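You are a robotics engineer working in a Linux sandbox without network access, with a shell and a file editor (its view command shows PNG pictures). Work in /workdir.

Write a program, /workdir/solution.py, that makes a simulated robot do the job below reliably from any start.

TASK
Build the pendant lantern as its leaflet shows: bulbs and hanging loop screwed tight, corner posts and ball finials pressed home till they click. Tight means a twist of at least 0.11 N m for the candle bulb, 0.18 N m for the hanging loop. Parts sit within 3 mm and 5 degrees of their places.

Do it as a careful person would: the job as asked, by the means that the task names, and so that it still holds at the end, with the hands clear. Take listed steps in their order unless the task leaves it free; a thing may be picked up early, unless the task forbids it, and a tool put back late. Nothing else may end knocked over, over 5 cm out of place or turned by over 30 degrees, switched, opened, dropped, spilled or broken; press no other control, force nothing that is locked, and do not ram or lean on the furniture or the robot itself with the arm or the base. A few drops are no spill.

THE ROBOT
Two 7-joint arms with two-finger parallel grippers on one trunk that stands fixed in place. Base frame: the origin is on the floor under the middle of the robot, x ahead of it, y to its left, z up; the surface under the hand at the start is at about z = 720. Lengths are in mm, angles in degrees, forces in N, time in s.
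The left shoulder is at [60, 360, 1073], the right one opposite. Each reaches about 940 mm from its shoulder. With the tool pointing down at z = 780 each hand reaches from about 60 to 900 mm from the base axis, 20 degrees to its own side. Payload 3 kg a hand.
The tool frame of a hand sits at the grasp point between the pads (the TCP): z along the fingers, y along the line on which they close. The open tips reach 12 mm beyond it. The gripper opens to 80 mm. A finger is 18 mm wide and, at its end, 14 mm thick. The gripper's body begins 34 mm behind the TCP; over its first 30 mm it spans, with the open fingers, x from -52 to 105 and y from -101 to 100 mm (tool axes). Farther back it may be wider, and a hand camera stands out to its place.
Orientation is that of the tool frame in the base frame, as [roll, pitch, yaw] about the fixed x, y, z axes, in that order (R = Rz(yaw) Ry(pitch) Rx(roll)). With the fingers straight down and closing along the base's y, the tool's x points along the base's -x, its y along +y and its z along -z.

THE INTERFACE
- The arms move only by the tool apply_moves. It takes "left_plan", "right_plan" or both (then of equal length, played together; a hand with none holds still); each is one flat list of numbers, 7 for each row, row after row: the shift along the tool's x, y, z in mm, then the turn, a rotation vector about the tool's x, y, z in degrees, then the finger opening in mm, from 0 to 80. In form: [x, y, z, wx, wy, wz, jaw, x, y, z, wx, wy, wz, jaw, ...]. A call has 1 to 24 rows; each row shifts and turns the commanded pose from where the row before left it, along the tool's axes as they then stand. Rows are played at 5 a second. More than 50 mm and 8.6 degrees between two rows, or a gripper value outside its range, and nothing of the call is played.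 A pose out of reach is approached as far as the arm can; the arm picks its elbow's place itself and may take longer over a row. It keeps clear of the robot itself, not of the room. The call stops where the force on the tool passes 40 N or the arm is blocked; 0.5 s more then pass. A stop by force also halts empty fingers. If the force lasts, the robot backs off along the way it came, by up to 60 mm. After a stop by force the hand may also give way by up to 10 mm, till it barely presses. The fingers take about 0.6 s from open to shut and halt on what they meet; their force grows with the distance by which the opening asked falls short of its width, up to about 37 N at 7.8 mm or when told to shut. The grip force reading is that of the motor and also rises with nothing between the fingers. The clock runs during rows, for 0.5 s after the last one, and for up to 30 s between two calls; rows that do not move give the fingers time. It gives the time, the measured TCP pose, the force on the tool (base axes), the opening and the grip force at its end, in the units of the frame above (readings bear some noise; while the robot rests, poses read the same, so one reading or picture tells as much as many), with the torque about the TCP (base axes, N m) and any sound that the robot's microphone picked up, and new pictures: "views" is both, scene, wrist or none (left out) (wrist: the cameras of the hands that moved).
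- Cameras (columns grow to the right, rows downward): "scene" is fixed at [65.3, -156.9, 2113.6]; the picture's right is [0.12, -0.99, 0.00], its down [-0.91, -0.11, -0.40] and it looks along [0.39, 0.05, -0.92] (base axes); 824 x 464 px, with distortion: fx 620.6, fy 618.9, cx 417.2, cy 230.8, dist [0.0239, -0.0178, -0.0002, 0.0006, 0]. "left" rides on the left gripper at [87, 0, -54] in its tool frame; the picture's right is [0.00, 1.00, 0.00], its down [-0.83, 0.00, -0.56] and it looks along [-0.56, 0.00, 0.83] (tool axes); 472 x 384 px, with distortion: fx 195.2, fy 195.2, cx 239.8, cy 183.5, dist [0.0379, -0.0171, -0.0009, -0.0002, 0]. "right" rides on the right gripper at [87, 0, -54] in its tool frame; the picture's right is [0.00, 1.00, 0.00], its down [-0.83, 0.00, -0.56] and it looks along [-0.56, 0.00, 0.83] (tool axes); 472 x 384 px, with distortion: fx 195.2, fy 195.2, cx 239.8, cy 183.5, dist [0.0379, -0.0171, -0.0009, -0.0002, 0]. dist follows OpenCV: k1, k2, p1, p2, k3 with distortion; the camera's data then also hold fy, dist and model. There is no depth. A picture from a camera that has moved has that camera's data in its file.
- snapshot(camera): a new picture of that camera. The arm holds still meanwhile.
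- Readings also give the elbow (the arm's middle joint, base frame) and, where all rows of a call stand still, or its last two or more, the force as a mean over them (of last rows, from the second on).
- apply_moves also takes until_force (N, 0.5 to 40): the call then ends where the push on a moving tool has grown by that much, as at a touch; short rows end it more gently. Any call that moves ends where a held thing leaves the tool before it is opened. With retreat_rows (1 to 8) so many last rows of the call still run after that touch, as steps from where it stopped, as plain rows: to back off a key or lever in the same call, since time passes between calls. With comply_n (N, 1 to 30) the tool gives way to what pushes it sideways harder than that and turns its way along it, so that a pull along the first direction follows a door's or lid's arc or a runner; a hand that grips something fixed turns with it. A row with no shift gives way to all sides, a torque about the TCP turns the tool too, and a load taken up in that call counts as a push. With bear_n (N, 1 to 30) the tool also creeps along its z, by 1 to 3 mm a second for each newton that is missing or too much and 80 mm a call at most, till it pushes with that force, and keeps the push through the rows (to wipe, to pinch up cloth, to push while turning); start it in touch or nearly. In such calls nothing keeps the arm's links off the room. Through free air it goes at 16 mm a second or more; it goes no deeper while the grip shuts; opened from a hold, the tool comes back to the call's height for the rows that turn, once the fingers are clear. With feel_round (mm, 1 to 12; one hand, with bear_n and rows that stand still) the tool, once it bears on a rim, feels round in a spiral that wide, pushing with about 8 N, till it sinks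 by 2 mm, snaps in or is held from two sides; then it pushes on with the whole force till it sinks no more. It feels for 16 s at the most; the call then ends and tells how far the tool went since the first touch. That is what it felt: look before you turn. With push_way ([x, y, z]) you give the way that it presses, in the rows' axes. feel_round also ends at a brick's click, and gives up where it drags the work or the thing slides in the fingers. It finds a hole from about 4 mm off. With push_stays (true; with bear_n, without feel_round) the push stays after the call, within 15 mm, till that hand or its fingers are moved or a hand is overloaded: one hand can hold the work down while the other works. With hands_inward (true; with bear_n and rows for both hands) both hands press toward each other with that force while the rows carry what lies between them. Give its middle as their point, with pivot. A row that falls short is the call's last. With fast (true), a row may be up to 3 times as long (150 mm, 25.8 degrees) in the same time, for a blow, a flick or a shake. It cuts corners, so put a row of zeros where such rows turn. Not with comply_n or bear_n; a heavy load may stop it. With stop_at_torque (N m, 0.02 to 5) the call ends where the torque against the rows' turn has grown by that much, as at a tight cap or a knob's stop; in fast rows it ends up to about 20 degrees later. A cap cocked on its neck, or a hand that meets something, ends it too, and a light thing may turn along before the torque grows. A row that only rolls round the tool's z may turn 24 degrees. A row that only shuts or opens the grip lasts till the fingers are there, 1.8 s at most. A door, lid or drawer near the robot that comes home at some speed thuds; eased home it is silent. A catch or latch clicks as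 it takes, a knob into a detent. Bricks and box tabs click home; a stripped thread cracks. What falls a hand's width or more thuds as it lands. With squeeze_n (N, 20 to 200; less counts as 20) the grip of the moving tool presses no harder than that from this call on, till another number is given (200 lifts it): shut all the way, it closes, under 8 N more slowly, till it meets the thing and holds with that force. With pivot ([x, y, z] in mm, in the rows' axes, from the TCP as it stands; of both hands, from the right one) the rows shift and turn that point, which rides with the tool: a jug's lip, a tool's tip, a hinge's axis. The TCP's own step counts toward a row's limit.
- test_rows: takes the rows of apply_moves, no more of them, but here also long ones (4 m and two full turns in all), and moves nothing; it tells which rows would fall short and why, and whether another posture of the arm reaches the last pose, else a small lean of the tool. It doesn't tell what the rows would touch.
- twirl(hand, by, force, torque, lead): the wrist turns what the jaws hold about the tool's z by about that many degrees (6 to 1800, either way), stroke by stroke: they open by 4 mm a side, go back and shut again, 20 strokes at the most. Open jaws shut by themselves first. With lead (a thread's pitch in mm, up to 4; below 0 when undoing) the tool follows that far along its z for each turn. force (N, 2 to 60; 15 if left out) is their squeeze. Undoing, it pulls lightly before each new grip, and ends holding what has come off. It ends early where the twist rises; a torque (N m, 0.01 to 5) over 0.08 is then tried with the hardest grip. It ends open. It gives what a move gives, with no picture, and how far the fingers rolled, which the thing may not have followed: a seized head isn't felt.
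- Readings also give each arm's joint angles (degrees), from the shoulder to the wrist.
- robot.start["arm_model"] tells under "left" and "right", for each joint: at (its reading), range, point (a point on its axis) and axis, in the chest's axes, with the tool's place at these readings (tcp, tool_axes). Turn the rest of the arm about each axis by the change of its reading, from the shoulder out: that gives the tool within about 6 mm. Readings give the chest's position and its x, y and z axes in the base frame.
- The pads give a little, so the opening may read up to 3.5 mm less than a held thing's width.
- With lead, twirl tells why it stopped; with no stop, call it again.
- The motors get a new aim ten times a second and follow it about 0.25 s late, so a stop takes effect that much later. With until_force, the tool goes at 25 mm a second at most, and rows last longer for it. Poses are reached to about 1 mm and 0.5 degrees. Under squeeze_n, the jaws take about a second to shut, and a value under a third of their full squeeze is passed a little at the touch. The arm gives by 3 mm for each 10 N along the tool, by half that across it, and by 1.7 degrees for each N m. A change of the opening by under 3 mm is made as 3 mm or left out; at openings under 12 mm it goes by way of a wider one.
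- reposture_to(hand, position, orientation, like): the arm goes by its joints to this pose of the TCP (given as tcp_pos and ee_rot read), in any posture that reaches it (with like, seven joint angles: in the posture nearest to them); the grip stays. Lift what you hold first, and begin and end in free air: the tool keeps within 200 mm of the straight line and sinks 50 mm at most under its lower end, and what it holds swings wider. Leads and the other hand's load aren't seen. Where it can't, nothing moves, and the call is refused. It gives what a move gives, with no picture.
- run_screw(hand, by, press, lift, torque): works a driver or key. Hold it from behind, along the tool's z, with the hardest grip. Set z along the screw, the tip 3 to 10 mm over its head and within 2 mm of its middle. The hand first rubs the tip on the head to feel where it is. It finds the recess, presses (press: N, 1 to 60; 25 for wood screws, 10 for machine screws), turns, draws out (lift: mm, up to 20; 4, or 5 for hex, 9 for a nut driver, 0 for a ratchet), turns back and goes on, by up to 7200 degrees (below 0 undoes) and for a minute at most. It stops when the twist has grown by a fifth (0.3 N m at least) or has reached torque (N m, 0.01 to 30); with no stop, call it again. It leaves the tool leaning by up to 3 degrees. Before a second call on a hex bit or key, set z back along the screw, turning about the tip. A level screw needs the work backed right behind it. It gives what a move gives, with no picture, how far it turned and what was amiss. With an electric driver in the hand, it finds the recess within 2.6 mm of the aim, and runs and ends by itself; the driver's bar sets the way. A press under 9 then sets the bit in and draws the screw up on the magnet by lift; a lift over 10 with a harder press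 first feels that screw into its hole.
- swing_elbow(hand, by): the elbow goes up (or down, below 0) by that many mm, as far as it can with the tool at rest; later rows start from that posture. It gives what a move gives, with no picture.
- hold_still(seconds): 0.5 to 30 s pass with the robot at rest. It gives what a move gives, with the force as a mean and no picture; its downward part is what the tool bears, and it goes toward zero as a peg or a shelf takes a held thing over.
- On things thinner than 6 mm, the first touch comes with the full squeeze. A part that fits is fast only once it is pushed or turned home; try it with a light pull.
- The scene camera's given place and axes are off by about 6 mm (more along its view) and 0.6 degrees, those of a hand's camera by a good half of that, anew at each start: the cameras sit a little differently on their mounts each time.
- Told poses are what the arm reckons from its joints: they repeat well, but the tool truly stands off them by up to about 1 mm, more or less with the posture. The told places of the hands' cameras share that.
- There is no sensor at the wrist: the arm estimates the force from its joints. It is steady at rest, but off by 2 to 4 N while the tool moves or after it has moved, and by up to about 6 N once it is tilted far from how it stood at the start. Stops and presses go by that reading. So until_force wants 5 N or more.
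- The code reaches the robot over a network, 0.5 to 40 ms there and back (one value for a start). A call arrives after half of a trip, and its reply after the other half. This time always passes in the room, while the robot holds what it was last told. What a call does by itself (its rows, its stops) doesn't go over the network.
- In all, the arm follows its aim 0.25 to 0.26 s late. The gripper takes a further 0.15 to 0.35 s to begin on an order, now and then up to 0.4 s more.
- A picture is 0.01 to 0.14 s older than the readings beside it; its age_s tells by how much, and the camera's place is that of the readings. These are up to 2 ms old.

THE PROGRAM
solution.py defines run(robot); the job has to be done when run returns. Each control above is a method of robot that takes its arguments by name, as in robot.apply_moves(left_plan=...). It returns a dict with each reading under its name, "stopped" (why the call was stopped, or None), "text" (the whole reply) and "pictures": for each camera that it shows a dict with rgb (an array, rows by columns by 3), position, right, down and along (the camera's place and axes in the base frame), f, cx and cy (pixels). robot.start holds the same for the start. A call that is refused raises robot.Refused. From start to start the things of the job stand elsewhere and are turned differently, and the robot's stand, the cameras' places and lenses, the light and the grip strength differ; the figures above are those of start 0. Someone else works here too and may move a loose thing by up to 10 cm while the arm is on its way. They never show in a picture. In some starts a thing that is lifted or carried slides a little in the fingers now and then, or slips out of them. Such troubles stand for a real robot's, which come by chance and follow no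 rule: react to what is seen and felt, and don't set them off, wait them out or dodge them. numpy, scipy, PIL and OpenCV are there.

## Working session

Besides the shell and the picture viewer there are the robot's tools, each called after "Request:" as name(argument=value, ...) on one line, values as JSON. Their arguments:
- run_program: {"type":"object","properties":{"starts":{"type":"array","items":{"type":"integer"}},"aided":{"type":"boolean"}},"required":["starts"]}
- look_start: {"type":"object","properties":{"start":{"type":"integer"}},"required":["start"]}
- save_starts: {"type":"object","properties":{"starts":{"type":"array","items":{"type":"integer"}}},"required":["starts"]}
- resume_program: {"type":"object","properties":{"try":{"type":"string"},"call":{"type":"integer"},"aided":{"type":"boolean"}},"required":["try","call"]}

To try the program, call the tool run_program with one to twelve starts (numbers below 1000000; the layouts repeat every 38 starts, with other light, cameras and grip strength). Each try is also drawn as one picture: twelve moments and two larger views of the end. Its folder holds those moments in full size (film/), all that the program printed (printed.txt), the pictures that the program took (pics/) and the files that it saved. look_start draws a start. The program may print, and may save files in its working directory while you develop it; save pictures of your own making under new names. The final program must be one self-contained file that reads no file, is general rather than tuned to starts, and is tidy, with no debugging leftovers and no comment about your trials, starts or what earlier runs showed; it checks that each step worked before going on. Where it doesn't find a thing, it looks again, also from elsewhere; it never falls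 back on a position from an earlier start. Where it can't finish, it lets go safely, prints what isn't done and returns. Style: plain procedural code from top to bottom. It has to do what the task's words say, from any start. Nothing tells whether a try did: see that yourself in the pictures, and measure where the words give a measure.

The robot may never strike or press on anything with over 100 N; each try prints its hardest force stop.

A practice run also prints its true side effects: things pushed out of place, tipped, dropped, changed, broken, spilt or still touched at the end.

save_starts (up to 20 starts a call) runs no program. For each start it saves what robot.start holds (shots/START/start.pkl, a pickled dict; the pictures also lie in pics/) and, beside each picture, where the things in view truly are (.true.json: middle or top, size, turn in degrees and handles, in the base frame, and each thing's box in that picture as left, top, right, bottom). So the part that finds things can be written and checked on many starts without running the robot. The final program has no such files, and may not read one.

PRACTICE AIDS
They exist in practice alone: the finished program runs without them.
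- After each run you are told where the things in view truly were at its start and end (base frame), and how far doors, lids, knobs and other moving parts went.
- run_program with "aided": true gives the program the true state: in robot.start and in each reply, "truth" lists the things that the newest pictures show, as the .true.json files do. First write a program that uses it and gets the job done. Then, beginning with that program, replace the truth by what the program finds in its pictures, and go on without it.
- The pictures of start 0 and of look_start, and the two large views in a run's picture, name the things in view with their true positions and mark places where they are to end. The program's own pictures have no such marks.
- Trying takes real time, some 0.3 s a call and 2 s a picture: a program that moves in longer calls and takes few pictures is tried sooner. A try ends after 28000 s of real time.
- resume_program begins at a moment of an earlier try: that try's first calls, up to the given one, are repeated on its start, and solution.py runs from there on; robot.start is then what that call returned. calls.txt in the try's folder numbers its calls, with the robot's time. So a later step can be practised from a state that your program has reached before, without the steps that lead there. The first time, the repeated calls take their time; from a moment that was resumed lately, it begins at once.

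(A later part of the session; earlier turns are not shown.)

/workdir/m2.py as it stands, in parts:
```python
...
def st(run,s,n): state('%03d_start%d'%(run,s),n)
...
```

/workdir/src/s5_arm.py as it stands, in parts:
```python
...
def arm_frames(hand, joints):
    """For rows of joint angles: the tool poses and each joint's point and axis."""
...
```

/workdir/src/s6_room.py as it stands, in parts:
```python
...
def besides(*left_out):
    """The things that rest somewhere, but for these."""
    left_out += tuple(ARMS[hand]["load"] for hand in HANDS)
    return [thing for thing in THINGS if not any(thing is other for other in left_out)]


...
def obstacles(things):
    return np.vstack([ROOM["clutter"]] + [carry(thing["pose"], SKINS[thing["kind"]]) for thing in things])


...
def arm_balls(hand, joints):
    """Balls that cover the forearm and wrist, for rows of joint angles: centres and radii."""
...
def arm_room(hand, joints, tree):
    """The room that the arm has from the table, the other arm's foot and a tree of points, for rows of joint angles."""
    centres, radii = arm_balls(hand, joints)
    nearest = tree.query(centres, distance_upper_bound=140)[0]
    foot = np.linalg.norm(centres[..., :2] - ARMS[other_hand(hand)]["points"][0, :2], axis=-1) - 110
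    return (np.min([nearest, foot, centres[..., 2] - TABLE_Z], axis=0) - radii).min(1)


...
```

```bash
cd /workdir && sed -n '992,1008p;1112,1125p;1284,1299p' runs/038_start84/trace.txt | grep -v ' [rl] 1  ' | sed "s/  */ /g" | cut -c1-250; echo; sed -n '540,561p' runs/038_start81/trace.txt | grep -v ' [rl] 1  ' | sed "s/  */ /g" | cut -c1-250
```

```text
 fit roof sight_lantern moved [-0.1 0.2 0.1] [ 0.1 -0.1 0.1] agree 0.90 ERR [-0.2 -0.5 0.1] tilt 0.1/0.0
 SIGHT roof 174 0.90
 fit finial check_seat moved [-0.3 0.8 -0. ] [-0. -0. 0.] agree 0.52 ERR [ 0.4 -0. -0. ] tilt 0.0/0.0
 SEAT finial [-0.3 0.8 -0. ] 0.52
CHECKPOINT 649 finial
PLAN finial right [440.6 64. 727.9] tilt 86.0 dir -167 yaw -77.4 pick [ 12.6 -11. -0. ] to [ 493.4 -146. 916. ] [-78.7 75. 0. ]
#650 t1414 l 20 [ 380.1 559.9 1080.4] [29.9 0. -0.2] F [ 1.2 2.1 -0.2] w 48.3 0.1 q [-49 -32 15 147 9 64 -10] 
#651 t1445 r swing_elbow {'by': 300} [ 378.9 -559.2 1080.5] [-30. 0.3 0.1] F [ 1.8 0.8 -0.4] w 47.9 0.1 q [-52 -32 18 147 10 64 -11] {'right hand out of reach, approached as far as the arm can': 'row 1'}
#652 t1481 r 24 [419.8 -63.8 880.4] [12.5 -7.4 0.1] F [-0.2 0.1 -0.7] w 33.8 0.1 q [-24 10 60 147 -30 24 50] 
#653 t1483 r 7 [427.4 60.5 839.3] [ 12.5 -11. -0.1] F [-0.2 2.1 -2.1] w 33.8 0.1 q [ 6 30 41 127 -54 30 77] 
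#654 t1484 r swing_elbow {'by': 300} [426.8 60.6 839.9] [ 12.5 -11. -0. ] F [ 0.1 0.9 -1.7] w 33.8 0.0 q [ 25 24 22 129 -39 24 67] {'right hand out of reach, approached as far as the arm can': 'row 1'}
#655 t1510 r 12 [ 427.5 61.3 1039.7] [12.6 -0.1 -0. ] F [ 0.3 2. -1.5] w 33.8 0.1 q [ 17 4 33 119 -3 58 38] 
#656 t1511 r swing_elbow {'by': 300} [ 427.5 61.3 1039.8] [12.6 -0.1 -0. ] F [ 0.3 2. -1.5] w 33.8 0.0 q [ 17 4 33 119 -3 58 38] {'right hand out of reach, approached as far as the arm can': 'row 1'}
#657 t1544 r 14 [426.3 60.2 839.7] [ 12.7 -10.8 -0.3] F [-1.7 -0.4 -1.8] w 33.8 0.0 q [ 26 24 21 129 -38 24 66] 
#658 t1545 r swing_elbow {'by': 300} [426.4 60.2 839.7] [ 12.7 -10.8 -0.3] F [-1.6 -0.5 -1.8] w 33.8 0.1 q [ 26 24 21 129 -38 24 66] {'right hand out of reach, approached as far as the arm can': 'row 1'}
SETBACK there is no clear way for the right hand ['build', 'build_in', 'bring', 'transfer', 'take', 'travel', 'make_way']
#659 t1571 r 4 {'squeeze_n': 200} [426.4 60.2 839.7] [ 12.7 -10.8 -0.3] F [-1.7 -0.5 -1.9] w 33.8 0.1 q [ 26 24 21 129 -38 24 66] 
CHECKPOINT 738 finial
PLAN finial right [441.3 63.9 727.9] tilt 86.0 dir -168 yaw -78.1 pick [ 11.9 -11. -0. ] to [502.4 0.2 916. ] [116.2 75. -0. ]
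#739 t1720 l 24 [ 494.1 -145.1 999.2] [ 7.9 0.2 -0.1] F [ 1.9 2.8 -0.5] w 47.6 0.1 q [ 10 33 48 95 -26 64 73] 
#740 t1726 l 24 [ 386. 526.8 1075.9] [29.8 0.2 0. ] F [2.1 1.8 0. ] w 47.6 0.2 q [-29 -33 2 150 1 63 2] 
#741 t1727 l 4 [ 381. 560.2 1079.6] [29.8 0.1 0.2] F [2. 2.2 0.1] w 47.6 0.1 q [-31 -30 -1 147 -1 63 -1] 
#742 t1758 r swing_elbow {'by': 300} [ 380.4 -560.5 1078.7] [-29.9 0.1 0. ] F [-0.5 0.3 -2.4] w 79.9 0.0 q [-21 -31 -10 148 -6 63 3] {'right hand out of reach, approached as far as the arm can': 'row 1'}
#743 t1793 r 21 [426.6 61.6 840.8] [ 11.9 -10.9 0.2] F [-1.3 1.8 -2.5] w 33.3 0.1 q [ 20 25 27 129 -42 25 70] 
#744 t1794 r swing_elbow {'by': 300} [426.9 61.4 841. ] [ 11.9 -10.9 0.2] F [-0.8 1.4 -0.7] w 33.3 0.0 q [ 31 23 17 130 -34 22 64] {'right hand out of reach, approached as far as the arm can': 'row 1'}
#745 t1818 r 12 [ 428. 61.3 1039.7] [12. -0.2 0.1] F [-0.3 0.1 -1.3] w 33.3 0.1 q [ 24 4 26 119 -2 57 38] 
#746 t1819 r swing_elbow {'by': 300} [ 428. 61.2 1039.8] [12. -0.2 0.1] F [-0.3 0. -1.3] w 33.3 0.1 q [ 24 4 26 119 -2 57 38] {'right hand out of reach, approached as far as the arm can': 'row 1'}
#747 t1852 r 14 [426.6 60.2 839.5] [ 11.9 -10.7 -0.3] F [-1.9 2.9 -1.8] w 33.3 0.0 q [ 31 23 17 130 -34 23 64] 
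#748 t1853 r swing_elbow {'by': 300} [426.6 60.1 839.5] [ 11.9 -10.7 -0.4] F [-1.9 2.9 -1.9] w 33.3 0.2 q [ 31 23 17 130 -34 23 64] {'right hand out of reach, approached as far as the arm can': 'row 1'}
SETBACK there is no clear way for the right hand ['build', 'build_in', 'bring', 'transfer', 'take', 'travel', 'make_way']
#749 t1875 r 4 {'squeeze_n': 200} [426.6 60.1 839.5] [ 11.9 -10.7 -0.4] F [-2. 2.9 -1.9] w 33.3 0.2 q [ 31 23 17 130 -34 23 64] 
#860 t2058 r 6 [ 537.3 -242.1 780.4] [-63.3 31.3 0.2] F [ 2. 0.9 -2.5] w 24.3 42.2 q [ 20 30 -13 126 51 49 29] 
#861 t2059 r 5 [ 611.3 -300.3 781.8] [-45.2 31.6 -0.1] F [ 1. 0.2 -1.4] w 24.3 42.0 q [ 14 41 -16 105 36 65 22] 
#862 t2062 r 12 {'until_force': 7.0} [ 611.2 -300.3 737.8] [-45.2 31.6 -0.1] F [-0.7 1.2 3.6] w 24.3 42.3 q [ 14 46 -15 102 38 63 19] 
#863 t2064 r 4 {'squeeze_n': 200} [ 611.2 -300.3 737.8] [-45.2 31.6 -0.1] F [0.4 1.1 0.2] w 43.4 0.1 q [ 14 46 -15 102 38 63 19] 
#864 t2066 r 6 [ 611.2 -300.4 781.6] [-45.2 31.6 -0.1] F [ 0.7 0.5 -0.6] w 43.4 0.0 q [ 15 41 -16 105 36 65 21] 
PLAN loop right [ 616.5 -306.5 734.8] tilt 103.6 dir 135 yaw -135.0 pick [-45. -13.6 0. ] to [570.3 -77.3 973.5] [-63.6 90. -0. ]
#865 t2075 r 18 [ 611.7 -300.2 778.6] [-45. -13.6 -0.1] F [-0.5 0.8 -1.9] w 50.3 0.1 q [ 35 34 -24 130 7 12 53] 
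#867 look 164 ['bring', 'transfer', 'take']
 fit loop look_again moved [-4.1 3.9 0.1] [ 0.2 1.4 -0.3] agree 0.77 
 fit loop look_again moved [ 1.4 -2. 0. ] [ 0. -2.3 0.6] agree 0.10 
#868 t2077 r 4 {'squeeze_n': 200} [ 611.5 -300.3 778.6] [-45. -13.6 -0.1] F [-0.5 0.9 -1.9] w 50.3 0.0 q [ 35 34 -24 130 7 12 53] 
#870 t2080 r 8 {'until_force': 10.0} [ 606.7 -299.2 756.4] [-43.8 -13.5 -0.3] F [ 1. 0.6 -1.4] w 50.3 0.0 q [ 33 36 -22 129 8 10 52] stopped in row 5 (right hand): the arm was blocked (forearm on something outside); the commanded pose is now the meas
SETBACK the hand met something on its way to the loop ['build', 'build_in', 'bring', 'transfer', 'take', 'close_on']
#871 t2081 r 4 {'squeeze_n': 200} [ 606.8 -299.3 756.4] [-43.8 -13.5 -0.3] F [ 0.8 0.6 -1.5] w 50.3 0.0 q [ 33 36 -22 129 8 10 52] {'the right forearm leant on something, up to 7 N': '', 'stops so far': 1}

PLAN bulb right [ 575.2 -157.7 743.1] tilt 100.1 dir 3 yaw 93.2 pick [ 3.2 45.1 0. ] to [603.2 20.1 802.5] [ 8.6 -55. -0. ]
#361 t802 r 2 [ 625.1 -155.2 782.1] [ 3.6 45.3 -0.1] F [ 2.1 -2.1 -0.2] w 37.5 0.1 q [ 8 64 13 62 -1 99 16] 
#363 look 71 ['bring', 'transfer', 'take']
 fit bulb look_again moved [0. 0.3 0. ] [ 0.1 0. -0. ] agree 0.81 ERR [ 3.3 0.9 -0.4] tilt 100.2/97.0
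 fit bulb look_again moved [ 1.2 -0. -0. ] [ 2.4 0. -0. ] agree 0.45 ERR [ 4.5 0.9 -0.4] tilt 102.6/97.0
#364 t804 r 4 {'squeeze_n': 200} [ 624.9 -155. 782. ] [ 3.6 45.3 -0.1] F [ 2. -2.1 -0.3] w 37.5 0.1 q [ 8 64 13 62 -1 99 16] 
#366 t807 r 8 {'until_force': 10.0} [ 624.3 -153.9 735.6] [ 3.6 45.3 -0.1] F [ 0.9 -2.3 0.8] w 37.5 0.0 q [ 9 70 12 58 -1 97 15] 
#367 t809 r 4 {'squeeze_n': 200} [ 624.3 -153.9 735.6] [ 3.1 45.3 -0.1] F [ 1.1 -2.1 0.9] w 29.8 23.7 q [ 9 70 12 58 -1 97 16] 
#368 t811 r 6 [ 624.8 -154.4 780.8] [ 3.1 45.3 -0.1] F [ 1. -0.6 1.2] w 29.8 24.4 q [ 9 64 13 62 0 99 16] 
#370 look 72 ['bring', 'transfer', 'insert']
 held bulb true-belief in tool [ 2.1 -0.1 1.8] tilt 100.3/97.0
#371 t838 r swing_elbow {'by': 300} [ 624.8 -154.4 780.8] [ 3.1 45.3 -0.1] F [ 1.2 -0.7 0.9] w 29.8 24.3 q [ 9 64 13 62 0 99 16] {'right hand out of reach, approached as far as the arm can': 'row 1'}
#372 t872 r 20 [ 600.3 19.1 1040.4] [ 8.8 -0.1 0.2] F [ 0.1 -0.6 0. ] w 29.4 23.7 q [18 22 20 95 -8 65 31] 
#373 t873 r swing_elbow {'by': 300} [ 600.3 19. 1040.4] [ 8.8 -0.1 0.2] F [ 0.1 -0.7 0. ] w 29.4 24.5 q [18 22 20 95 -8 65 31] {'right hand out of reach, approached as far as the arm can': 'row 1'}
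#374 t908 r 24 [ 565.7 -5.7 1131.1] [ 8.5 -54.9 -0.2] F [-0.3 1. 0.2] w 29.4 24.7 q [-32 -9 64 128 -68 14 88] 
#375 t911 r 11 [601.8 20.1 935.3] [ 8.4 -54.8 -0.2] F [-1.7 0.5 0.4] w 29.4 23.9 q [ -16 36 57 120 -121 45 118] 
#376 t912 r swing_elbow {'by': 300} [601.8 20. 935.6] [ 8.4 -54.8 -0.2] F [-1.5 0.4 0.4] w 29.4 24.6 q [ -16 36 57 120 -121 45 118] {'right hand out of reach, approached as far as the arm can': 'row 1'}
SETBACK there is no clear way for the right hand ['build', 'build_in', 'bring', 'transfer', 'insert', 'check_load', 'travel', 'make_way']
#377 t944 r 6 {'until_force': 15.0} [601.9 19.6 965.9] [ 8.4 -54.8 -0.2] F [-0.8 1.6 -0.6] w 29.4 24.2 q [ -18 32 59 120 -116 43 115] 
```

```bash
cd /workdir && cat src/s7_find.py
```

```text
# ---------------------------------------------------------------- finding things

KIT = {"base": 1, "roof": 1, "block": 1, "rack": 1, "post": 4, "bulb": 3, "sleeve": 3, "cup": 3, "loop": 1,
       "collar": 1, "finial": 4}
# The height of its foot and its tilt, for each part that can lie on its side.
LYING = {"bulb": (20.6, 97), "finial": (7.8, 86), "loop": (14.8, 103.6), "sleeve": (12, 90), "post": (6, 90)}
CELL = 2.0
EYE_LEEWAY = [4, 4, 4, 0.5, 0.5, 0.5]


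def lies(pose):
    return bool(abs(pose[2, 2]) < 0.7)


def ways_to_rest(kind):
    """The poses in which a thing can rest on the table, its middle over the origin."""
    poses = [shift(z=LYING[kind][0]) @ turn(y=LYING[kind][1]) @ turn(z=90)] if kind in LYING else []
    poses += [np.eye(4)] if kind not in ("bulb", "post") else []
    return [shift(*-carry(pose, SHAPES[kind]["middle"])[:2], TABLE_Z) @ pose for pose in poses]


def askew(thing):
    """Whether a thing leans or lies on something, so that a grip on it can't be trusted for building."""
    kind, pose = thing["kind"], thing["pose"]
    if angle(pose[:3, 2], UP) < 8:
        return False
    rest = ways_to_rest(kind)[0]
    return abs(angle(pose[:3, 2], UP) - angle(rest[:3, 2], UP)) > 12 or middle_of(kind, pose)[2] > middle_of(kind, rest)[2] + 3


def body(kind):
    """A thing's largest solid."""
    return max(SHAPES[kind]["solids"], key=lambda solid: np.ptp(solid["corners"], axis=0).prod())


def core(kind):
    """Points spread through the inside of a thing, where it has its main colour."""
    form, dice = SHAPES[kind], np.random.default_rng(0)
    points = dice.uniform(form["corners"].min(0), form["corners"].max(0), (3000, 3))
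    depths = [(points @ solid["planes"][:, :3].T + solid["planes"][:, 3]).max(1) for solid in form["solids"]
              if solid["colour"] == body(kind)["colour"]]
    return points[np.min(depths, axis=0) < -1][:150]


CORES = {kind: core(kind) for kind in KIT}


def table_grid(cell, z):
    x, y = np.meshgrid(np.arange(160, 1150, cell), np.arange(-850, 700, cell), indexing="ij")
    return np.dstack([x, y, np.full_like(x, z)])


def covered(view, shapes, grow, colour=None):
    return cv2.dilate(paint(view, shapes, colour), cv2.getStructuringElement(cv2.MORPH_ELLIPSE, (2 * grow + 1,) * 2))


def ballots(view, things):
    """For each pixel beside the hand: its colour shares, or a sixth share where a known thing shows."""
    known = covered(view, posed(things), 2)[..., None]
    hand = covered(view, gripper_at(view["tool"], view["jaw"]), 8)[..., None]
    shares = np.dstack([view["colours"] * (1 - known), known]) * (1 - hand)
    return np.pad(shares[2:-2, 2:-2], ((2, 2), (2, 2), (0, 0)))


def likely_poses(kind, views, things):
    """Where the pictures show an unclaimed patch like this thing: groups of poses, the best place first."""
    if kind == "post":
        yield from ((1, [rack["pose"] @ shift(x, 0, RACK_FLOOR)]) for rack in every("rack") for x in RACK_SLOTS)
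    form, papers, found = SHAPES[kind], [ballots(view, things) for view in views], []
    half = int(form["radius"] / CELL) + 8
    for rest in ways_to_rest(kind):
        grid = table_grid(CELL, carry(rest, body(kind)["corners"])[:, 2].mean())
        coarse = [project(view, cv2.resize(grid, None, fx=0.2, fy=0.2)).astype(np.float32) for view in views]
        votes = sum(sample(np.dstack([paper[..., body(kind)["colour"]], paper[..., GREEN], paper[..., :5].sum(2)]),
                           cv2.resize(pixels, grid.shape[1::-1])) for paper, pixels in zip(papers, coarse))
        own, green, count = cv2.split(votes)
        alike = np.clip((0.7 * own + 0.3 * count - 1.3 * green) / (count + 0.1), 0, 1)
        taken = np.clip((count - 2 * green) / (count + 0.1), 0, 1)
        turns = range(0, 360, 10) if lies(rest) or len(form["solids"]) > 2 or form["radius"] > 60 else [0]
        scores = []
        for degrees in turns:
            inside = np.zeros((2 * half + 1,) * 2, np.uint8)
            for solid in form["solids"]:
                flat = carry(turn(z=degrees) @ rest, solid["corners"])[:, 1::-1] / CELL + half
                cv2.fillConvexPoly(inside, cv2.convexHull(np.round(16 * flat).astype(np.int32)), 1, shift=4)
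            around = cv2.dilate(inside, cv2.getStructuringElement(cv2.MORPH_ELLIPSE, (9, 9))) - inside
            scores.append(cv2.filter2D(alike, -1, inside / inside.sum()) - cv2.filter2D(taken, -1, around / around.sum()))
        scores = np.array(scores)
        best = scores.max(0)
        for _ in range(8):
            row, column = np.unravel_index(best.argmax(), best.shape)
            here = scores[:, row, column]
            peaks = (here >= np.roll(here, 1)) & (here >= np.roll(here, -1)) & (here > 0.9 * here.max())
            ways = np.array(turns)[peaks]
            found.append((here.max(), [shift(*grid[row, column, :2]) @ turn(z=degrees) @ rest for degrees in ways]))
            cv2.circle(best, (int(column), int(row)), half // 2, -1.0, -1)
    yield from sorted((pair for pair in found if pair[0] > 0.15), key=lambda pair: -pair[0])


def best_views(kind, pose, views, others, count):
    """The views that show a thing largest and most of it."""
    points = carry(pose, CORES[kind])
    shares = [in_sight(view, points, others).mean() for view in views]
    worth = [share ** 2 / np.linalg.norm(camera(view)[:3, 3] - points.mean(0)) for view, share in zip(views, shares)]
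    return [views[i] for i in np.argsort(worth)[::-1][:count] if shares[i] > 0.3]


def fit_resting(kind, pose, views, others, off=5.0, count=3):
    """Fit a thing that rests somewhere, from a pose that may be so many mm off."""
    views = best_views(kind, pose, views, others, count)
    if not views:
        return pose, 0.0
    form = SHAPES[kind]
    spin = min(np.degrees(off / form["radius"]), 20)
    if lies(pose):
        leeway, axes = [off, off, 0.2, 0, 5 if kind == "bulb" else 0.5, spin], turn(z=heading(pose[:3, 2]))[:3, :3]
    else:
        tip = 1.0 if kind == "post" else 0
        leeway, axes = [off, off, 0, tip, tip, 3 if kind == "post" else spin], np.eye(3)
    nearest = min(np.linalg.norm(camera(view)[:3, 3] - carry(pose, form["middle"])) for view in views)
    return fit(form, pose, views, leeway, others, np.clip(1.5 * off * views[0]["focal"][0] / nearest, 3, 12), axes)


def traces(kind, view, others):
    """For each pixel: above zero where it has this thing's colour for no other known reason, below zero on the table."""
    colour = body(kind)["colour"]
    own = view["colours"][..., colour] * (1 - covered(view, others, 2, colour))
    trace = (own - 2 * view["colours"][..., GREEN]) * (1 - covered(view, gripper_at(view["tool"], view["jaw"]), 8))
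    return np.pad(trace[2:-2, 2:-2], 2)


def likeliest(kind, fits, views, others):
    """That of some (pose, agreement) pairs which best accounts for edges and traces; in doubt the first."""
    marks = [traces(kind, view, others) for view in views]
    covers = [sum((mark * paint(view, [(SHAPES[kind], pose)])).sum() for mark, view in zip(marks, views)) for pose, _ in fits]
    merits = np.array([agree for _, agree in fits]) + np.array(covers) / max(np.abs(covers).max(), 50)
    merits[0] += 0.02
    return fits[merits.argmax()]


def fit_either_way(kind, pose, views, others, off=5.0, count=3):
    """Fit a resting thing and, if it lies, see whether it fits better with its ends swapped."""
    views = best_views(kind, pose, views, others, count)
    pose, agree = fit_resting(kind, pose, views, others, off)
    if not lies(pose):
        return pose, agree
    pivot, axis = middle_of(kind, pose), UP
    if kind == "post":
        pivot, axis = carry(pose, body(kind)["corners"].mean(0)), pose[:3, 1]
    swapped = fit_resting(kind, nudged(pose, np.hstack([0, 0, 0, 180 * axis]), pivot), views, others, off)
    return likeliest(kind, [(pose, agree), swapped], views, others)


def missing(kind):
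    return KIT[kind] - len(every(kind))


def locate(kind, views, guesses=(), count=3):
    """Add the missing things of this kind to the known ones, as far as the views show them."""
    wanted, others, found = missing(kind), posed(besides()), []
    tries = itertools.chain([(0.6, [pose]) for pose in guesses], likely_poses(kind, views, besides()))
    for score, poses in tries if wanted else []:
        pose, agree = max((fit_either_way(kind, pose, views, others, count=count) for pose in poses), key=lambda pair: pair[1])
        taken = [thing["pose"] for thing in besides() if thing["kind"] == kind] + [pose for pose, _, _ in found]
        middle = middle_of(kind, pose)
        if agree > 0.5 and within_table(middle) > -10 and all(np.linalg.norm(middle - middle_of(kind, at)) > 14 for at in taken):
            found.append((pose, agree, score))
        if sum(agree > 0.65 for _, agree, _ in found) == wanted:
            break
    found.sort(key=lambda one: -one[1] - one[2])
    THINGS.extend({"kind": kind, "pose": pose, "seat": None} for pose, _, _ in found[:wanted])


def map_clutter(views):
    """Find the table's top, and what stands on it besides the kit."""
    cell, papers = 10.0, [ballots(view, besides()) for view in views]

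    def votes(z):
        return sum(sample(paper, project(view, table_grid(cell, z))) for paper, view in zip(papers, views))

    def filled(shares):
        return (shares[..., GREEN] < 0.5) & (shares[..., :4].sum(2) >= shares[..., 5])

    def opened(mask, size):
        return cv2.morphologyEx(mask.astype(np.uint8), cv2.MORPH_OPEN, np.ones((size, size))) > 0

    grid, shares = table_grid(cell, TABLE_Z), votes(TABLE_Z + 4)
    table = cv2.boxPoints(cv2.minAreaRect(grid[opened(shares[..., GREEN] > 0.9, 5)][:, :2].astype(np.float32)))
    ROOM["edges"] = ConvexHull(table).equations
    wall = grid[..., 0] > np.sort(table[:, 0])[2] - 20
    taken = opened(filled(shares) & (within_table(grid) > 15), 3)
    wooden = opened(taken & (shares[..., WOOD] > 0.4 * shares.sum(2)), 2)
    leaflets = taken & ~wall & (cv2.dilate(wooden.astype(np.uint8), np.ones((25, 25))) == 0)
    count = np.cumsum(taken, axis=0)
    depth = cell * (count - np.maximum.accumulate(np.where(taken, 0, count), axis=0))
    taken, points = taken | wall, []
    for height in np.arange(4, 290, cell):  # a leaflet leans back; the rest is as high as the views allow
        above = taken & np.where(leaflets, 1.65 * depth > height, filled(votes(TABLE_Z + height + cell)) | wall)
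        points.append(grid[taken & (cv2.erode(above.astype(np.uint8), np.ones((3, 3))) == 0)] + height * UP)
        taken = above
    ROOM["clutter"] = np.vstack(points)


def scan(yaw=0):
    """Pictures of the whole table from above, the cameras looking toward yaw."""
    views = []
    for hand, lanes in zip(HANDS, ((-480, -300, -120), (380, 210, 40))):
        for number, y in enumerate(lanes):
            for x, lean in ((480, 25), (680, 15))[::(-1) ** number]:
                travel(hand, hand_pose((x, y, SURVEY_Z), yaw, lean))
                if ARMS[hand]["jaw"] < 80:
                    set_jaws(hand, 80)
                views.append(look(hand))
    return views


def close_views(hand, place, yaws):
    """Close pictures of a place from as many of these sides as the arm has room for."""
    views = []
    for yaw in yaws:
        for distance, lean in itertools.product((190, 250, 310), (10, 0, 25)):
            tool = hand_pose((0, 0, 0), easy_yaw(hand, place) + yaw, lean)
            tool[:3, 3] = place - carry(tool @ EYES[hand], distance * UP)
            if strain(hand, [tool], [80], 0, obstacles(besides()))[0] < 6:
                ARMS[hand]["jaw"] = 80.0
                travel(hand, tool)
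                views.append(look(hand))
                break
    return views


def nearest_hand(place):
    return min(HANDS, key=lambda hand: stretch(hand, place))


def calibrate(hand, views):
    """Find how a camera truly sits on its hand, by looking at one large part from all round."""
    thing = min((the("base"), the("roof")), key=lambda one: stretch(hand, one["pose"][:3, 3]))
    form, others, before = SHAPES[thing["kind"]], posed(besides(thing)), EYES[hand]
    close = close_views(hand, carry(thing["pose"], form["middle"]), (-120, -40, 40, 120))
    own = close + [view for view in views if view["hand"] == hand]
    pose, _ = fit(form, thing["pose"], own, [6, 6, 0, 0, 0, 2], others, 12, eye_leeway=EYE_LEEWAY)
    if fit(form, pose, close or own, np.zeros(6), others, 2)[1] < 0.55:
        EYES[hand] = before
        raise Setback(f"the {thing['kind']} is no longer where it was")
    thing["pose"] = pose


def first_survey(views):
    """Find everything on the table, and calibrate both cameras."""
    THINGS.clear()
    locate("base", views, count=1)
    base = the("base")
    for hand, off in zip(HANDS, (5, 0)):
        base["pose"], _ = fit(SHAPES["base"], base["pose"], [view for view in views if view["hand"] == hand],
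                              [off, off, 0, 0, 0, off], reach=8, eye_leeway=EYE_LEEWAY)
    for kind in KIT:
        locate(kind, views)
    map_clutter(views)
    for hand in reversed(HANDS):
        calibrate(hand, views)
    take_stock(views)
    ROOM.update(home=the("base")["pose"], backdrops=[cv2.dilate(ballots(view, THINGS), np.ones((7, 7))) for view in views])


def move_base(pose):
    """Note where the base stands, and with it all that is built on it."""
    the("base")["pose"] = shift(*pose[:2, 3], TABLE_Z) @ turn(z=heading(pose[:3, 0]))
    for thing in THINGS:
        if thing["seat"] is not None:
            thing["pose"] = the("base")["pose"] @ thing["seat"]


def take_stock(views):
    """Find anew where the base and all loose things are."""
    base = the("base")
    loose = [thing for thing in besides(base) if thing["seat"] is None]
    THINGS[:] = besides(*loose)
    built = besides(base)
    places = ([shift(*(poses[0][:2, 3] - base["pose"][:2, 3])) @ base["pose"] @ turn(z=degrees) for degrees in range(-40, 41, 10)]
              for _, poses in likely_poses("base", views, []))
    for poses in itertools.chain([[base["pose"]]], places):
        pose, agree = max((fit_resting("base", pose, views, [(SHAPES[one["kind"]], pose @ one["seat"]) for one in built], 7)
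                           for pose in poses), key=lambda pair: pair[1])
        if agree > 0.55:
            move_base(pose)
            break
    else:
        raise Setback("the base is not to be seen")
    for kind in KIT:
        locate(kind, views, [thing["pose"] for thing in loose if thing["kind"] == kind and not askew(thing)])
    map_clutter(views)


# ---------------------------------------------------------------- finding a part that has strayed

def clouds(kind, views):
    """The clouds of points that a scan shows newly in this thing's colour, the clearest first."""
    cell = 5.0
    marks = [np.minimum(traces(kind, view, posed(besides())), backdrop[..., body(kind)["colour"]] < 0.2)
             for view, backdrop in zip(views, ROOM["backdrops"])]
    grid = np.stack([table_grid(cell, TABLE_Z + height) for height in np.arange(5, 270, cell)])
    inside, votes = within_table(grid[0]) > 0, np.zeros(grid.shape[:3])
    for level, points in zip(votes, grid):
        for mark, view in zip(marks, views):
            coarse = project(view, cv2.resize(points, None, fx=0.5, fy=0.5)).astype(np.float32)
            level += sample(mark, cv2.resize(coarse, points.shape[1::-1])) * inside
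    labels, count = ndimage.label(ndimage.binary_dilation(votes > 1.5))
    weights = ndimage.sum_labels(np.maximum(votes - 1.5, 0) ** 2, labels, np.arange(count) + 1)
    return [grid[(labels == label + 1) & (votes > max(1.5, 0.4 * votes[labels == label + 1].max()))]
            for label in np.argsort(-weights)[:4]]


def poses_over(kind, cloud, views):
    """Poses near a cloud in which a thing covers its traces in the views, each with how well it does."""
    form, dice, count, tries = SHAPES[kind], np.random.default_rng(0), 24, 60
    marks, tree = [cv2.GaussianBlur(traces(kind, view, posed(besides())), (0, 0), 1) for view in views], cKDTree(cloud)
    places, turns = dice.choice(cloud, count), Rotation.from_quat(dice.normal(size=(count, 4)))
    for step in np.geomspace(1, 0.02, 30):
        noise = dice.normal(size=(tries, count, 6)) * step * np.linspace(0, 1, tries)[:, None, None]
        places = (places + 20 * noise[..., :3]).reshape(-1, 3)
        turns = Rotation.from_rotvec(noise[..., 3:].reshape(-1, 3)) * turns[np.tile(np.arange(count), tries)]
        points = places[:, None] + (CORES[kind] - form["middle"]) @ turns.as_matrix().transpose(0, 2, 1)
        scores = np.mean([sample(mark, project(view, points)).mean(1) for mark, view in zip(marks, views)], axis=0)
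        scores -= (np.maximum(tree.query(places)[0] - 0.5 * form["radius"], 0) + np.maximum(TABLE_Z - points[..., 2].min(1), 0)) / 20
        best = scores.reshape(tries, count).argmax(0) * count + np.arange(count)
        places, turns, scores = places[best], turns[best], scores[best]
    return [(score, shift(*place) @ turn(*twist) @ shift(*-form["middle"]))
            for score, place, twist in zip(scores, places, turns.as_rotvec(degrees=True))]


def identify(kind, cloud, views):
    """Add a thing that rests on or against others at a cloud, if close views show one there."""
    fits = [fit(SHAPES[kind], pose, views, [4, 4, 4, 12, 12, 12], posed(besides()), 4)
            for score, pose in poses_over(kind, cloud, views) if score > 0.1]
    fits = [(pose, agree) for pose, agree in fits if agree > 0.55]
    if fits:
        pose = likeliest(kind, fits, views, posed(besides()))[0]
        if lies(pose):
            step = {"post": 90, "roof": 90, "loop": 180}.get(kind, 1)
            pose = pose @ turn(z=step * round((heading(pose[2, :3]) - 90) / step))
        THINGS.append({"kind": kind, "pose": fit_either_way(kind, pose, views, posed(besides()), 8)[0], "seat": None})


def search(kind, views):
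    """Look for missing things: closely where a scan shows their colour, and then all over from other sides."""
    for cloud in clouds(kind, views):
        if missing(kind):
            close = close_views(nearest_hand(cloud.mean(0)), cloud.mean(0), (-120, -40, 40, 120))
            if len(close) > 1:
                identify(kind, cloud, close)
    for yaw in (-70, 70):
        if missing(kind):
            locate(kind, scan(yaw))
    map_clutter(views)
```

```bash
cd /workdir && cat m2.py; ls runs/038_start84 | grep state | sort -t_ -k2 -n | tail -8; cat > t.py <<'E'
from m2 import *
import glob
ns=sorted(int(f.split('_')[-1][:-4]) for f in glob.glob('runs/038_start84/state_*.pkl'))
n=max(k for k in ns if k<870); print(n)
st(38,84,n)
pts=obstacles(besides()); tree=cKDTree(pts)
for q in ([35,34,-24,130,7,12,53],[33,36,-22,129,8,10,52]):
    q=np.array([q],float)
    c,r=arm_balls('right',q); d,i=tree.query(c[0])
    print(arm_room('right',q,tree))
    T,P,A=arm_frames('right',q)
    print('wrist',P[0,4],'elbow',P[0,3],'ax5',A[0,4].round(2)*100,'ax6',A[0,5]*100, 'tool',T[0,:3,3])
    for cc,rr,dd,ii in zip(c[0],r,d,i): print(cc,rr,round(dd-rr),pts[ii])
    w=P[0,4]; a=A[0,4]; b=A[0,5]; e=np.cross(a,b)
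    loc=(pts-w)@np.array([a,b,e]).T
    k=np.argsort(np.linalg.norm(loc*(0.5,0.6,1),axis=1))[:3]; print(loc[k],pts[k], (P[0,3]-w)@np.array([a,b,e]).T)
E
python3 t.py; grep -h "leant\|blocked" runs/03[2-8]_*/trace.txt | grep -o "the arm was blocked ([^)]*)\|the [a-z]* [a-z ]* leant on[^']*" | sort | uniq -c
```

```text
import os,glob;os.environ["OPENBLAS_NUM_THREADS"]="1"
for f in sorted(glob.glob('/workdir/src/s*.py'))+['/workdir/devlib.py']: exec(compile(open(f).read(),f,'exec'))
class Fake:
    Refused=KeyError
    def __init__(s,n): s.start=pickle.load(open(f'/workdir/shots/{n}/start.pkl','rb'))
def truth(s):
    import json
    d={}
    for f in glob.glob(f'/workdir/shots/{s}/pics/*.true.json'):
        for t in json.load(open(f))['things']: d[(t['name'],tuple(t['centre']))]=t
    return list(d.values())
def state(run,n):
    d=rundir(run);connect(Fake(int(d.split('start')[-1].split('_')[0])%38 if int(d.split('start')[-1].split('_')[0])%38<20 else 0))
    s=pickle.load(open(f'{d}/state_{n}.pkl','rb'))
    THINGS[:] = s['THINGS']; EYES.update(s['EYES']); TINTS.update(s['TINTS']); ARMS.update(s['ARMS']); ROOM.update(s['ROOM'])
    if 'table' in s['ROOM']: ROOM['edges']=ConvexHull(ROOM['table']).equations
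    LINK['readings']=s.get('read') or [r for r in records(d+'/pics.pkl') if r['tag']<=n][-1]['read']
def rundir(run): return glob.glob('/workdir/runs/%03d_*'%run)[0] if isinstance(run,int) else '/workdir/runs/'+run
def recs(run,s):
    connect(Fake(s%38 if s%38<20 else 0));return records('/workdir/runs/%03d_start%d/pics.pkl'%(run,s))
def st(run,s,n): state('%03d_start%d'%(run,s),n)
def at(R,n): return next(i for i,r in enumerate(R) if r['tag']>=n)
def shown(rec,kinds=None,size=480,full=True,things=None):
    v=scene(rec)
    if things is not None: THINGS[:]=things
    items=[(SHAPES[t['kind']],v['tool']@t['grip'] if t is ARMS[v['hand']]['load'] else t['pose']) for t in THINGS if kinds is None or t['kind'] in kinds]
    im=overlay(v,items,size=size,full=full);cv2.putText(im,'#%d'%rec['tag'],(3,15),0,.5,(0,0,255),1);return im
state_649.pkl
state_700.pkl
state_738.pkl
state_790.pkl
state_822.pkl
state_851.pkl
state_913.pkl
state_940.pkl
851
[2.48]
wrist [ 487.41 -274.23  963.17] elbow [ 275.08 -250.53 1292.83] ax5 [ 36. -13. -92.] ax6 [-13.66  97.25 -18.84] tool [ 606.47 -294.3   773.45]
[ 584.89 -271.89  904.82] 47 61 [ 590.55 -163.72  903.5 ]
[ 576.09 -262.76  958.34] 52 57 [ 582.69 -163.23  913.5 ]
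[ 566.5  -252.8  1016.72] 55 82 [ 570.9 -162.5  913.5]
[ 496.29 -337.44  975.41] 58 130 [ 494.48 -153.78  936.  ]
[ 487.41 -274.23  963.17] 58 66 [ 491.2  -153.79  936.  ]
[ 478.53 -211.01  950.92] 58 2 [ 491.2  -153.79  936.  ]
[ 453.14 -327.84 1040.4 ] 55 151 [ 491.47 -152.42  939.  ]
[ 436.75 -211.13 1017.79] 55 57 [ 489.6  -150.38  940.5 ]
[ 410.68 -323.1  1106.33] 55 197 [ 489.6  -150.38  940.5 ]
[ 394.28 -206.4  1083.73] 55 126 [ 488.   -148.78  940.5 ]
[ 360.01 -260.01 1160.96] 85 193 [ 488.   -148.78  940.5 ]
[ 317.55 -255.27 1226.89] 85 265 [ 488.   -148.78  940.5 ]
[ 275.08 -250.53 1292.83] 85 339 [ 488.   -148.78  940.5 ]
[[ 10.99 121.73  17.84]
 [ 31.58 122.68   7.93]
 [ 30.23 123.4    4.59]] [[ 491.2  -153.79  936.  ]
 [ 489.32 -157.44  913.5 ]
 [ 485.66 -157.21  913.5 ]] [-384.07  -10.05  -81.92]
[0.69]
wrist [ 488.82 -275.01  949.06] elbow [ 284.41 -251.29 1283.68] ax5 [ 34. -13. -93.] ax6 [-12.24  97.63 -17.83] tool [ 610.01 -294.28  760.61]
[ 587.04 -273.17  891.96] 47 63 [ 594.48 -163.96  903.5 ]
[ 577.68 -264.58  945.47] 52 54 [ 582.69 -163.23  913.5 ]
[ 567.47 -255.2  1003.85] 55 74 [ 574.83 -162.74  913.5 ]
[ 496.77 -338.47  960.65] 58 128 [ 508.02 -158.6   913.5 ]
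[ 488.82 -275.01  949.06] 58 64 [ 491.2  -153.79  936.  ]
[ 480.86 -211.55  937.47] 58 1 [ 491.2  -153.79  936.  ]
[ 455.28 -328.84 1026.68] 55 145 [ 491.47 -152.42  939.  ]
[ 440.59 -211.68 1005.28] 55 47 [ 489.6  -150.38  940.5 ]
[ 414.4 -324.1 1093.6] 55 188 [ 489.6  -150.38  940.5 ]
[ 399.71 -206.94 1072.21] 55 114 [ 488.   -148.78  940.5 ]
[ 366.17 -260.78 1149.83] 85 182 [ 488.   -148.78  940.5 ]
[ 325.29 -256.03 1216.76] 85 253 [ 488.   -148.78  940.5 ]
[ 284.41 -251.29 1283.68] 85 327 [ 488.   -148.78  940.5 ]
[[ 17.01 121.74   6.44]
 [ 18.28 121.07   9.82]
 [ 15.12 122.74   1.38]] [[ 485.66 -157.21  913.5 ]
 [ 489.32 -157.44  913.5 ]
 [ 480.17 -156.87  913.5 ]] [-384.07  -11.48  -81.73]
      1 the arm was blocked (forearm on something outside)
      1 the right forearm leant on something, up to 11 N
      1 the right forearm leant on something, up to 13 N
      2 the right forearm leant on something, up to 27 N
      1 the right forearm leant on something, up to 36 N
      2 the right forearm leant on something, up to 7 N
      1 the right forearm leant on something, up to 9 N
```

```bash
cd /workdir && grep "leant\|blocked" runs/03[2-8]_*/trace.txt | sed "s/  */ /g; s/runs.//; s/trace.txt//" | cut -c1-230; cat devlib.py | head -60; sed -n '/^def fit(/,/^def [a-z]/p' src/s4_vision.py
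```

```text
036_start46/:#742 t1471 r 1 [ 609.6 -300.2 773.1] [-46.7 -14. 0.1] F [-0.2 0.3 3.2] w 51.6 0.1 q [ 35 34 -25 130 7 12 55] {'the right forearm leant on something, up to 9 N': ''}
036_start46/:#743 t1473 r 8 {'until_force': 10.0} [ 610.5 -303.7 737.4] [-47. -14.1 0.2] F [0. 1.7 2.4] w 51.6 0.1 q [ 32 40 -22 128 8 8 55] {'the right forearm leant on something, up to 36 N': '', 'hardest press of base, trunk or
036_start46/:#744 t1475 r 4 {'squeeze_n': 200} [ 608.9 -301.5 736.3] [-46.7 -13.9 -0.3] F [ 0.4 -0.7 3. ] w 24.2 27.9 q [ 32 40 -22 128 8 9 55] {'the right forearm leant on something, up to 27 N': '', 'hardest press of base, trunk
036_start46/:#745 t1477 r 6 [ 609.3 -298.6 780.6] [-46.6 -13.8 -0.3] F [-1.2 0. -0.9] w 24.2 28.5 q [ 36 33 -26 130 6 13 55] {'the right forearm leant on something, up to 11 N': '', 'hardest press of base, trunk or arm so far': '3
038_start84/:#869 t2078 r 1 [ 607.6 -298.1 772.5] [-43.7 -13.6 -0.1] F [ 0.9 0.5 -2.6] w 50.3 0.1 q [ 34 34 -24 130 7 11 52] {'the right forearm leant on something, up to 13 N': ''}
038_start84/:#870 t2080 r 8 {'until_force': 10.0} [ 606.7 -299.2 756.4] [-43.8 -13.5 -0.3] F [ 1. 0.6 -1.4] w 50.3 0.0 q [ 33 36 -22 129 8 10 52] stopped in row 5 (right hand): the arm was blocked (forearm on something outside); t
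038_start84/:#871 t2081 r 4 {'squeeze_n': 200} [ 606.8 -299.3 756.4] [-43.8 -13.5 -0.3] F [ 0.8 0.6 -1.5] w 50.3 0.0 q [ 33 36 -22 129 8 10 52] {'the right forearm leant on something, up to 7 N': '', 'stops so far': 1}
038_start84/:#872 t2082 r 3 [ 607.6 -299.6 776.9] [-43.8 -13.6 -0.2] F [-1.7 1.1 -2.5] w 50.3 0.0 q [ 34 34 -24 130 7 12 52] {'the right forearm leant on something, up to 7 N': '', 'stops so far': 1}
import pickle,time
from mont import mont
np.set_printoptions(precision=2,suppress=True,linewidth=200)
def told(r,h):
    T=shift(*r[h+'_tcp_pos']);T[:3,:3]=Rotation.from_euler('xyz',r[h+'_ee_rot'],degrees=True).as_matrix();return T
def load(path,usecam=False):
    V=[]
    for c in records(path):
        h=c['hand'];T=told(c['read'],h)
        if usecam:
            C=shift(*c['position']);C[:3,:3]=Rotation.from_matrix(np.column_stack([c['right'],c['down'],c['along']])).as_matrix()
            N=shift(86.6,0,-54.4);s,k=0.5622,0.8270;N[:3,:3]=Rotation.from_matrix(np.column_stack([[0,1,0],[-k,0,-s],[-s,0,k]])).as_matrix()
            T=C@inverse(N)
        v=make_view(c,h,T,c['read'][h+'_grip_width']);v['rgb']=c['rgb'];v['tag']=c['tag'];v['rec']=c;V.append(v)
    return V
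def overlay(view,items,size=560,pad=12,others=(),gamma=.7,full=False):
    pts=[]
    for form,pose in items:
        rows=edge_points(view,form,pose,list(others))
        if len(rows)<1: continue
        px,w,g=across_edges(view,carry(pose,rows[:,:3]),rows[:,3:6]@pose[:3,:3].T)
        gap,cl=find_edges(view,px,w,rows[:,6],rows[:,7],2)
        pts+=[(p,(0,255,0) if (abs(a)<.8 and c>.2) else (0,0,255) if c>.2 else (255,128,0)) for p,a,c in zip(px,gap,cl)]
    if pts and not full:
        A=np.array([p for p,_ in pts]);c=(A.min(0)+A.max(0))/2;r=(A.max(0)-A.min(0)).max()/2+pad
    else: c=np.array([236,192.]);r=236
    s=size/2/r;M=np.array([[s,0,size/2-c[0]*s],[0,s,size/2-c[1]*s]])
    im=cv2.warpAffine(((view['rgb'][:,:,::-1]/255.)**gamma*255).astype(np.uint8),M,(size,size),flags=cv2.INTER_CUBIC)
    for p,col in pts: cv2.circle(im,tuple(np.round((p*s+M[:,2])*4).astype(int).tolist()),4,col,-1,cv2.LINE_AA,2)
    return im
def desc(T): 
    return '%s tilt %.1f dir %.0f yaw %.1f'%(T[:3,3],angle(T[:3,2],UP),heading(T[:3,2]),heading(T[:3,0]))
def fit_dims(maker,params,free,poses,groups,leeway,eye=False,reaches=(6,6,4,4,3,2,2,1.5,1.5,1.5),prior=5):
    """poses: list of poses; groups: list of view lists; joint Gauss-Newton incl. shape params"""
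    params=dict(params);poses=list(poses);n=len(free);m=len(poses)
    sig=np.hstack([np.full(n,prior),np.tile(leeway,m),[4,4,4,1,1,1] if eye else np.zeros(6)]);K=1/np.maximum(sig,1e-4)**2
    from scipy.spatial import cKDTree
    for span in reaches:
        form=maker(**params);forms=[maker(**{**params,k:params[k]+.002}) for k in free]
        J=[];G=[];C=[]
        for j,(pose,views) in enumerate(zip(poses,groups)):
            for v in views:
                rows=edge_points(v,form,pose,[])
                if len(rows)<4: continue
                P=carry(pose,rows[:,:3]);N=rows[:,3:6]@pose[:3,:3].T;E=camera(v)
                px,w,g=across_edges(v,P,N);gap,cl=find_edges(v,px,w,rows[:,6],rows[:,7],span)
                A=np.zeros((len(P),len(sig)))
                for i,f2 in enumerate(forms):
                    r2=edge_points(v,f2,pose,[]);d,ix=cKDTree(r2[:,:6]).query(rows[:,:6])
                    A[:,i]=np.where(d<.02,((r2[ix,:3]-rows[:,:3])*rows[:,3:6]).sum(1)/.002*g,0)
                pull=N*g[:,None]
                A[:,n+6*j:n+6*j+6]=np.hstack([pull,np.radians(np.cross(P-pose[:3,3],pull))])
                A[:,-6:]=np.hstack([-pull@E[:3,:3],-np.radians(np.cross(P-E[:3,3],pull))@E[:3,:3]])
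                J.append(A);G.append(gap);C.append(cl)
        J=np.vstack(J);G=np.hstack(G);C=np.hstack(C);st=np.zeros(len(sig))
        for sc in(span,span/2,span/3):
            W=2*C/(1+((G-J@st)/sc)**2)**2;H=(J.T*W)@J+np.diag(K);st=np.linalg.solve(H,J.T@(W*G))
        for i,k in enumerate(free): params[k]+=st[i]
        for j in range(m): poses[j]=nudged(poses[j],st[n+6*j:n+6*j+6],poses[j][:3,3].copy())
        if eye: h=groups[0][0]['hand'];EYES[h]=EYES[h]@shift(*st[-6:-3])@turn(*st[-3:])
def fit(form, pose, views, leeway, others=(), reach=6.0, axes=np.eye(3), eye_leeway=None):
    """Fit a shape to the edges in some views.

    leeway is how far the pose may be off along and about the given axes. With eye_leeway, the
    camera's place on the hand is fitted too. Gives the pose and the share of edges that agree.
    """
    sigmas = np.hstack([leeway, 0.3, np.zeros(6) if eye_leeway is None else eye_leeway])
    stiffness = 1 / np.maximum(sigmas, 1e-4) ** 2
    total, agree = np.zeros(13), 0.0
    reaches = [r for r in (reach, reach, 0.7 * reach, 0.5 * reach, 0.3 * reach) if r > 2] + [2, 2, 1.5, 1.5]
    for count, span in enumerate(reaches):
        if count % 2 == 0:
            edges = [edge_points(view, form, pose, list(others)) for view in views]
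        about, slopes, gaps, clears = carry(pose, form["middle"]), [], [], []
        for view, rows in zip(views, edges):
            if len(rows) < 4:
                continue
            points, normals, eye = carry(pose, rows[:, :3]), rows[:, 3:6] @ pose[:3, :3].T, camera(view)
            pixels, ways, gains = across_edges(view, points, normals)
            gap, clear = find_edges(view, pixels, ways, rows[:, 6], rows[:, 7], np.ceil(2 * span) / 2)
            pull = normals * gains[:, None]
            slopes.append(np.column_stack([
                pull @ axes, np.radians(np.cross(points - about, pull)) @ axes, rows[:, 6] == OUTLINE,
                -pull @ eye[:3, :3], -np.radians(np.cross(points - eye[:3, 3], pull)) @ eye[:3, :3]]))
            gaps.append(gap - total[6] * (rows[:, 6] == OUTLINE))
            clears.append(clear)
        if not slopes:
            return pose, 0.0
        slopes, gaps, clears = np.vstack(slopes), np.hstack(gaps), np.hstack(clears)
        step = np.zeros(13)
        for scale in (span, 0.5 * span, 0.25 * span):
            weights = 2 * clears / (1 + ((gaps - slopes @ step) / scale) ** 2) ** 2
            step = np.linalg.solve((slopes.T * weights) @ slopes + np.diag(stiffness),
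                                   slopes.T @ (weights * gaps) - stiffness * total)
        total += step
        pose = nudged(pose, np.hstack([axes @ step[:3], axes @ step[3:6]]), about)
        if eye_leeway is not None:
            EYES[views[0]["hand"]] = EYES[views[0]["hand"]] @ shift(*step[7:10]) @ turn(*step[10:])
        agree = float(np.mean((np.abs(gaps - slopes @ step) < 0.8) & (clears > 0.2)))
    return pose, agree
```

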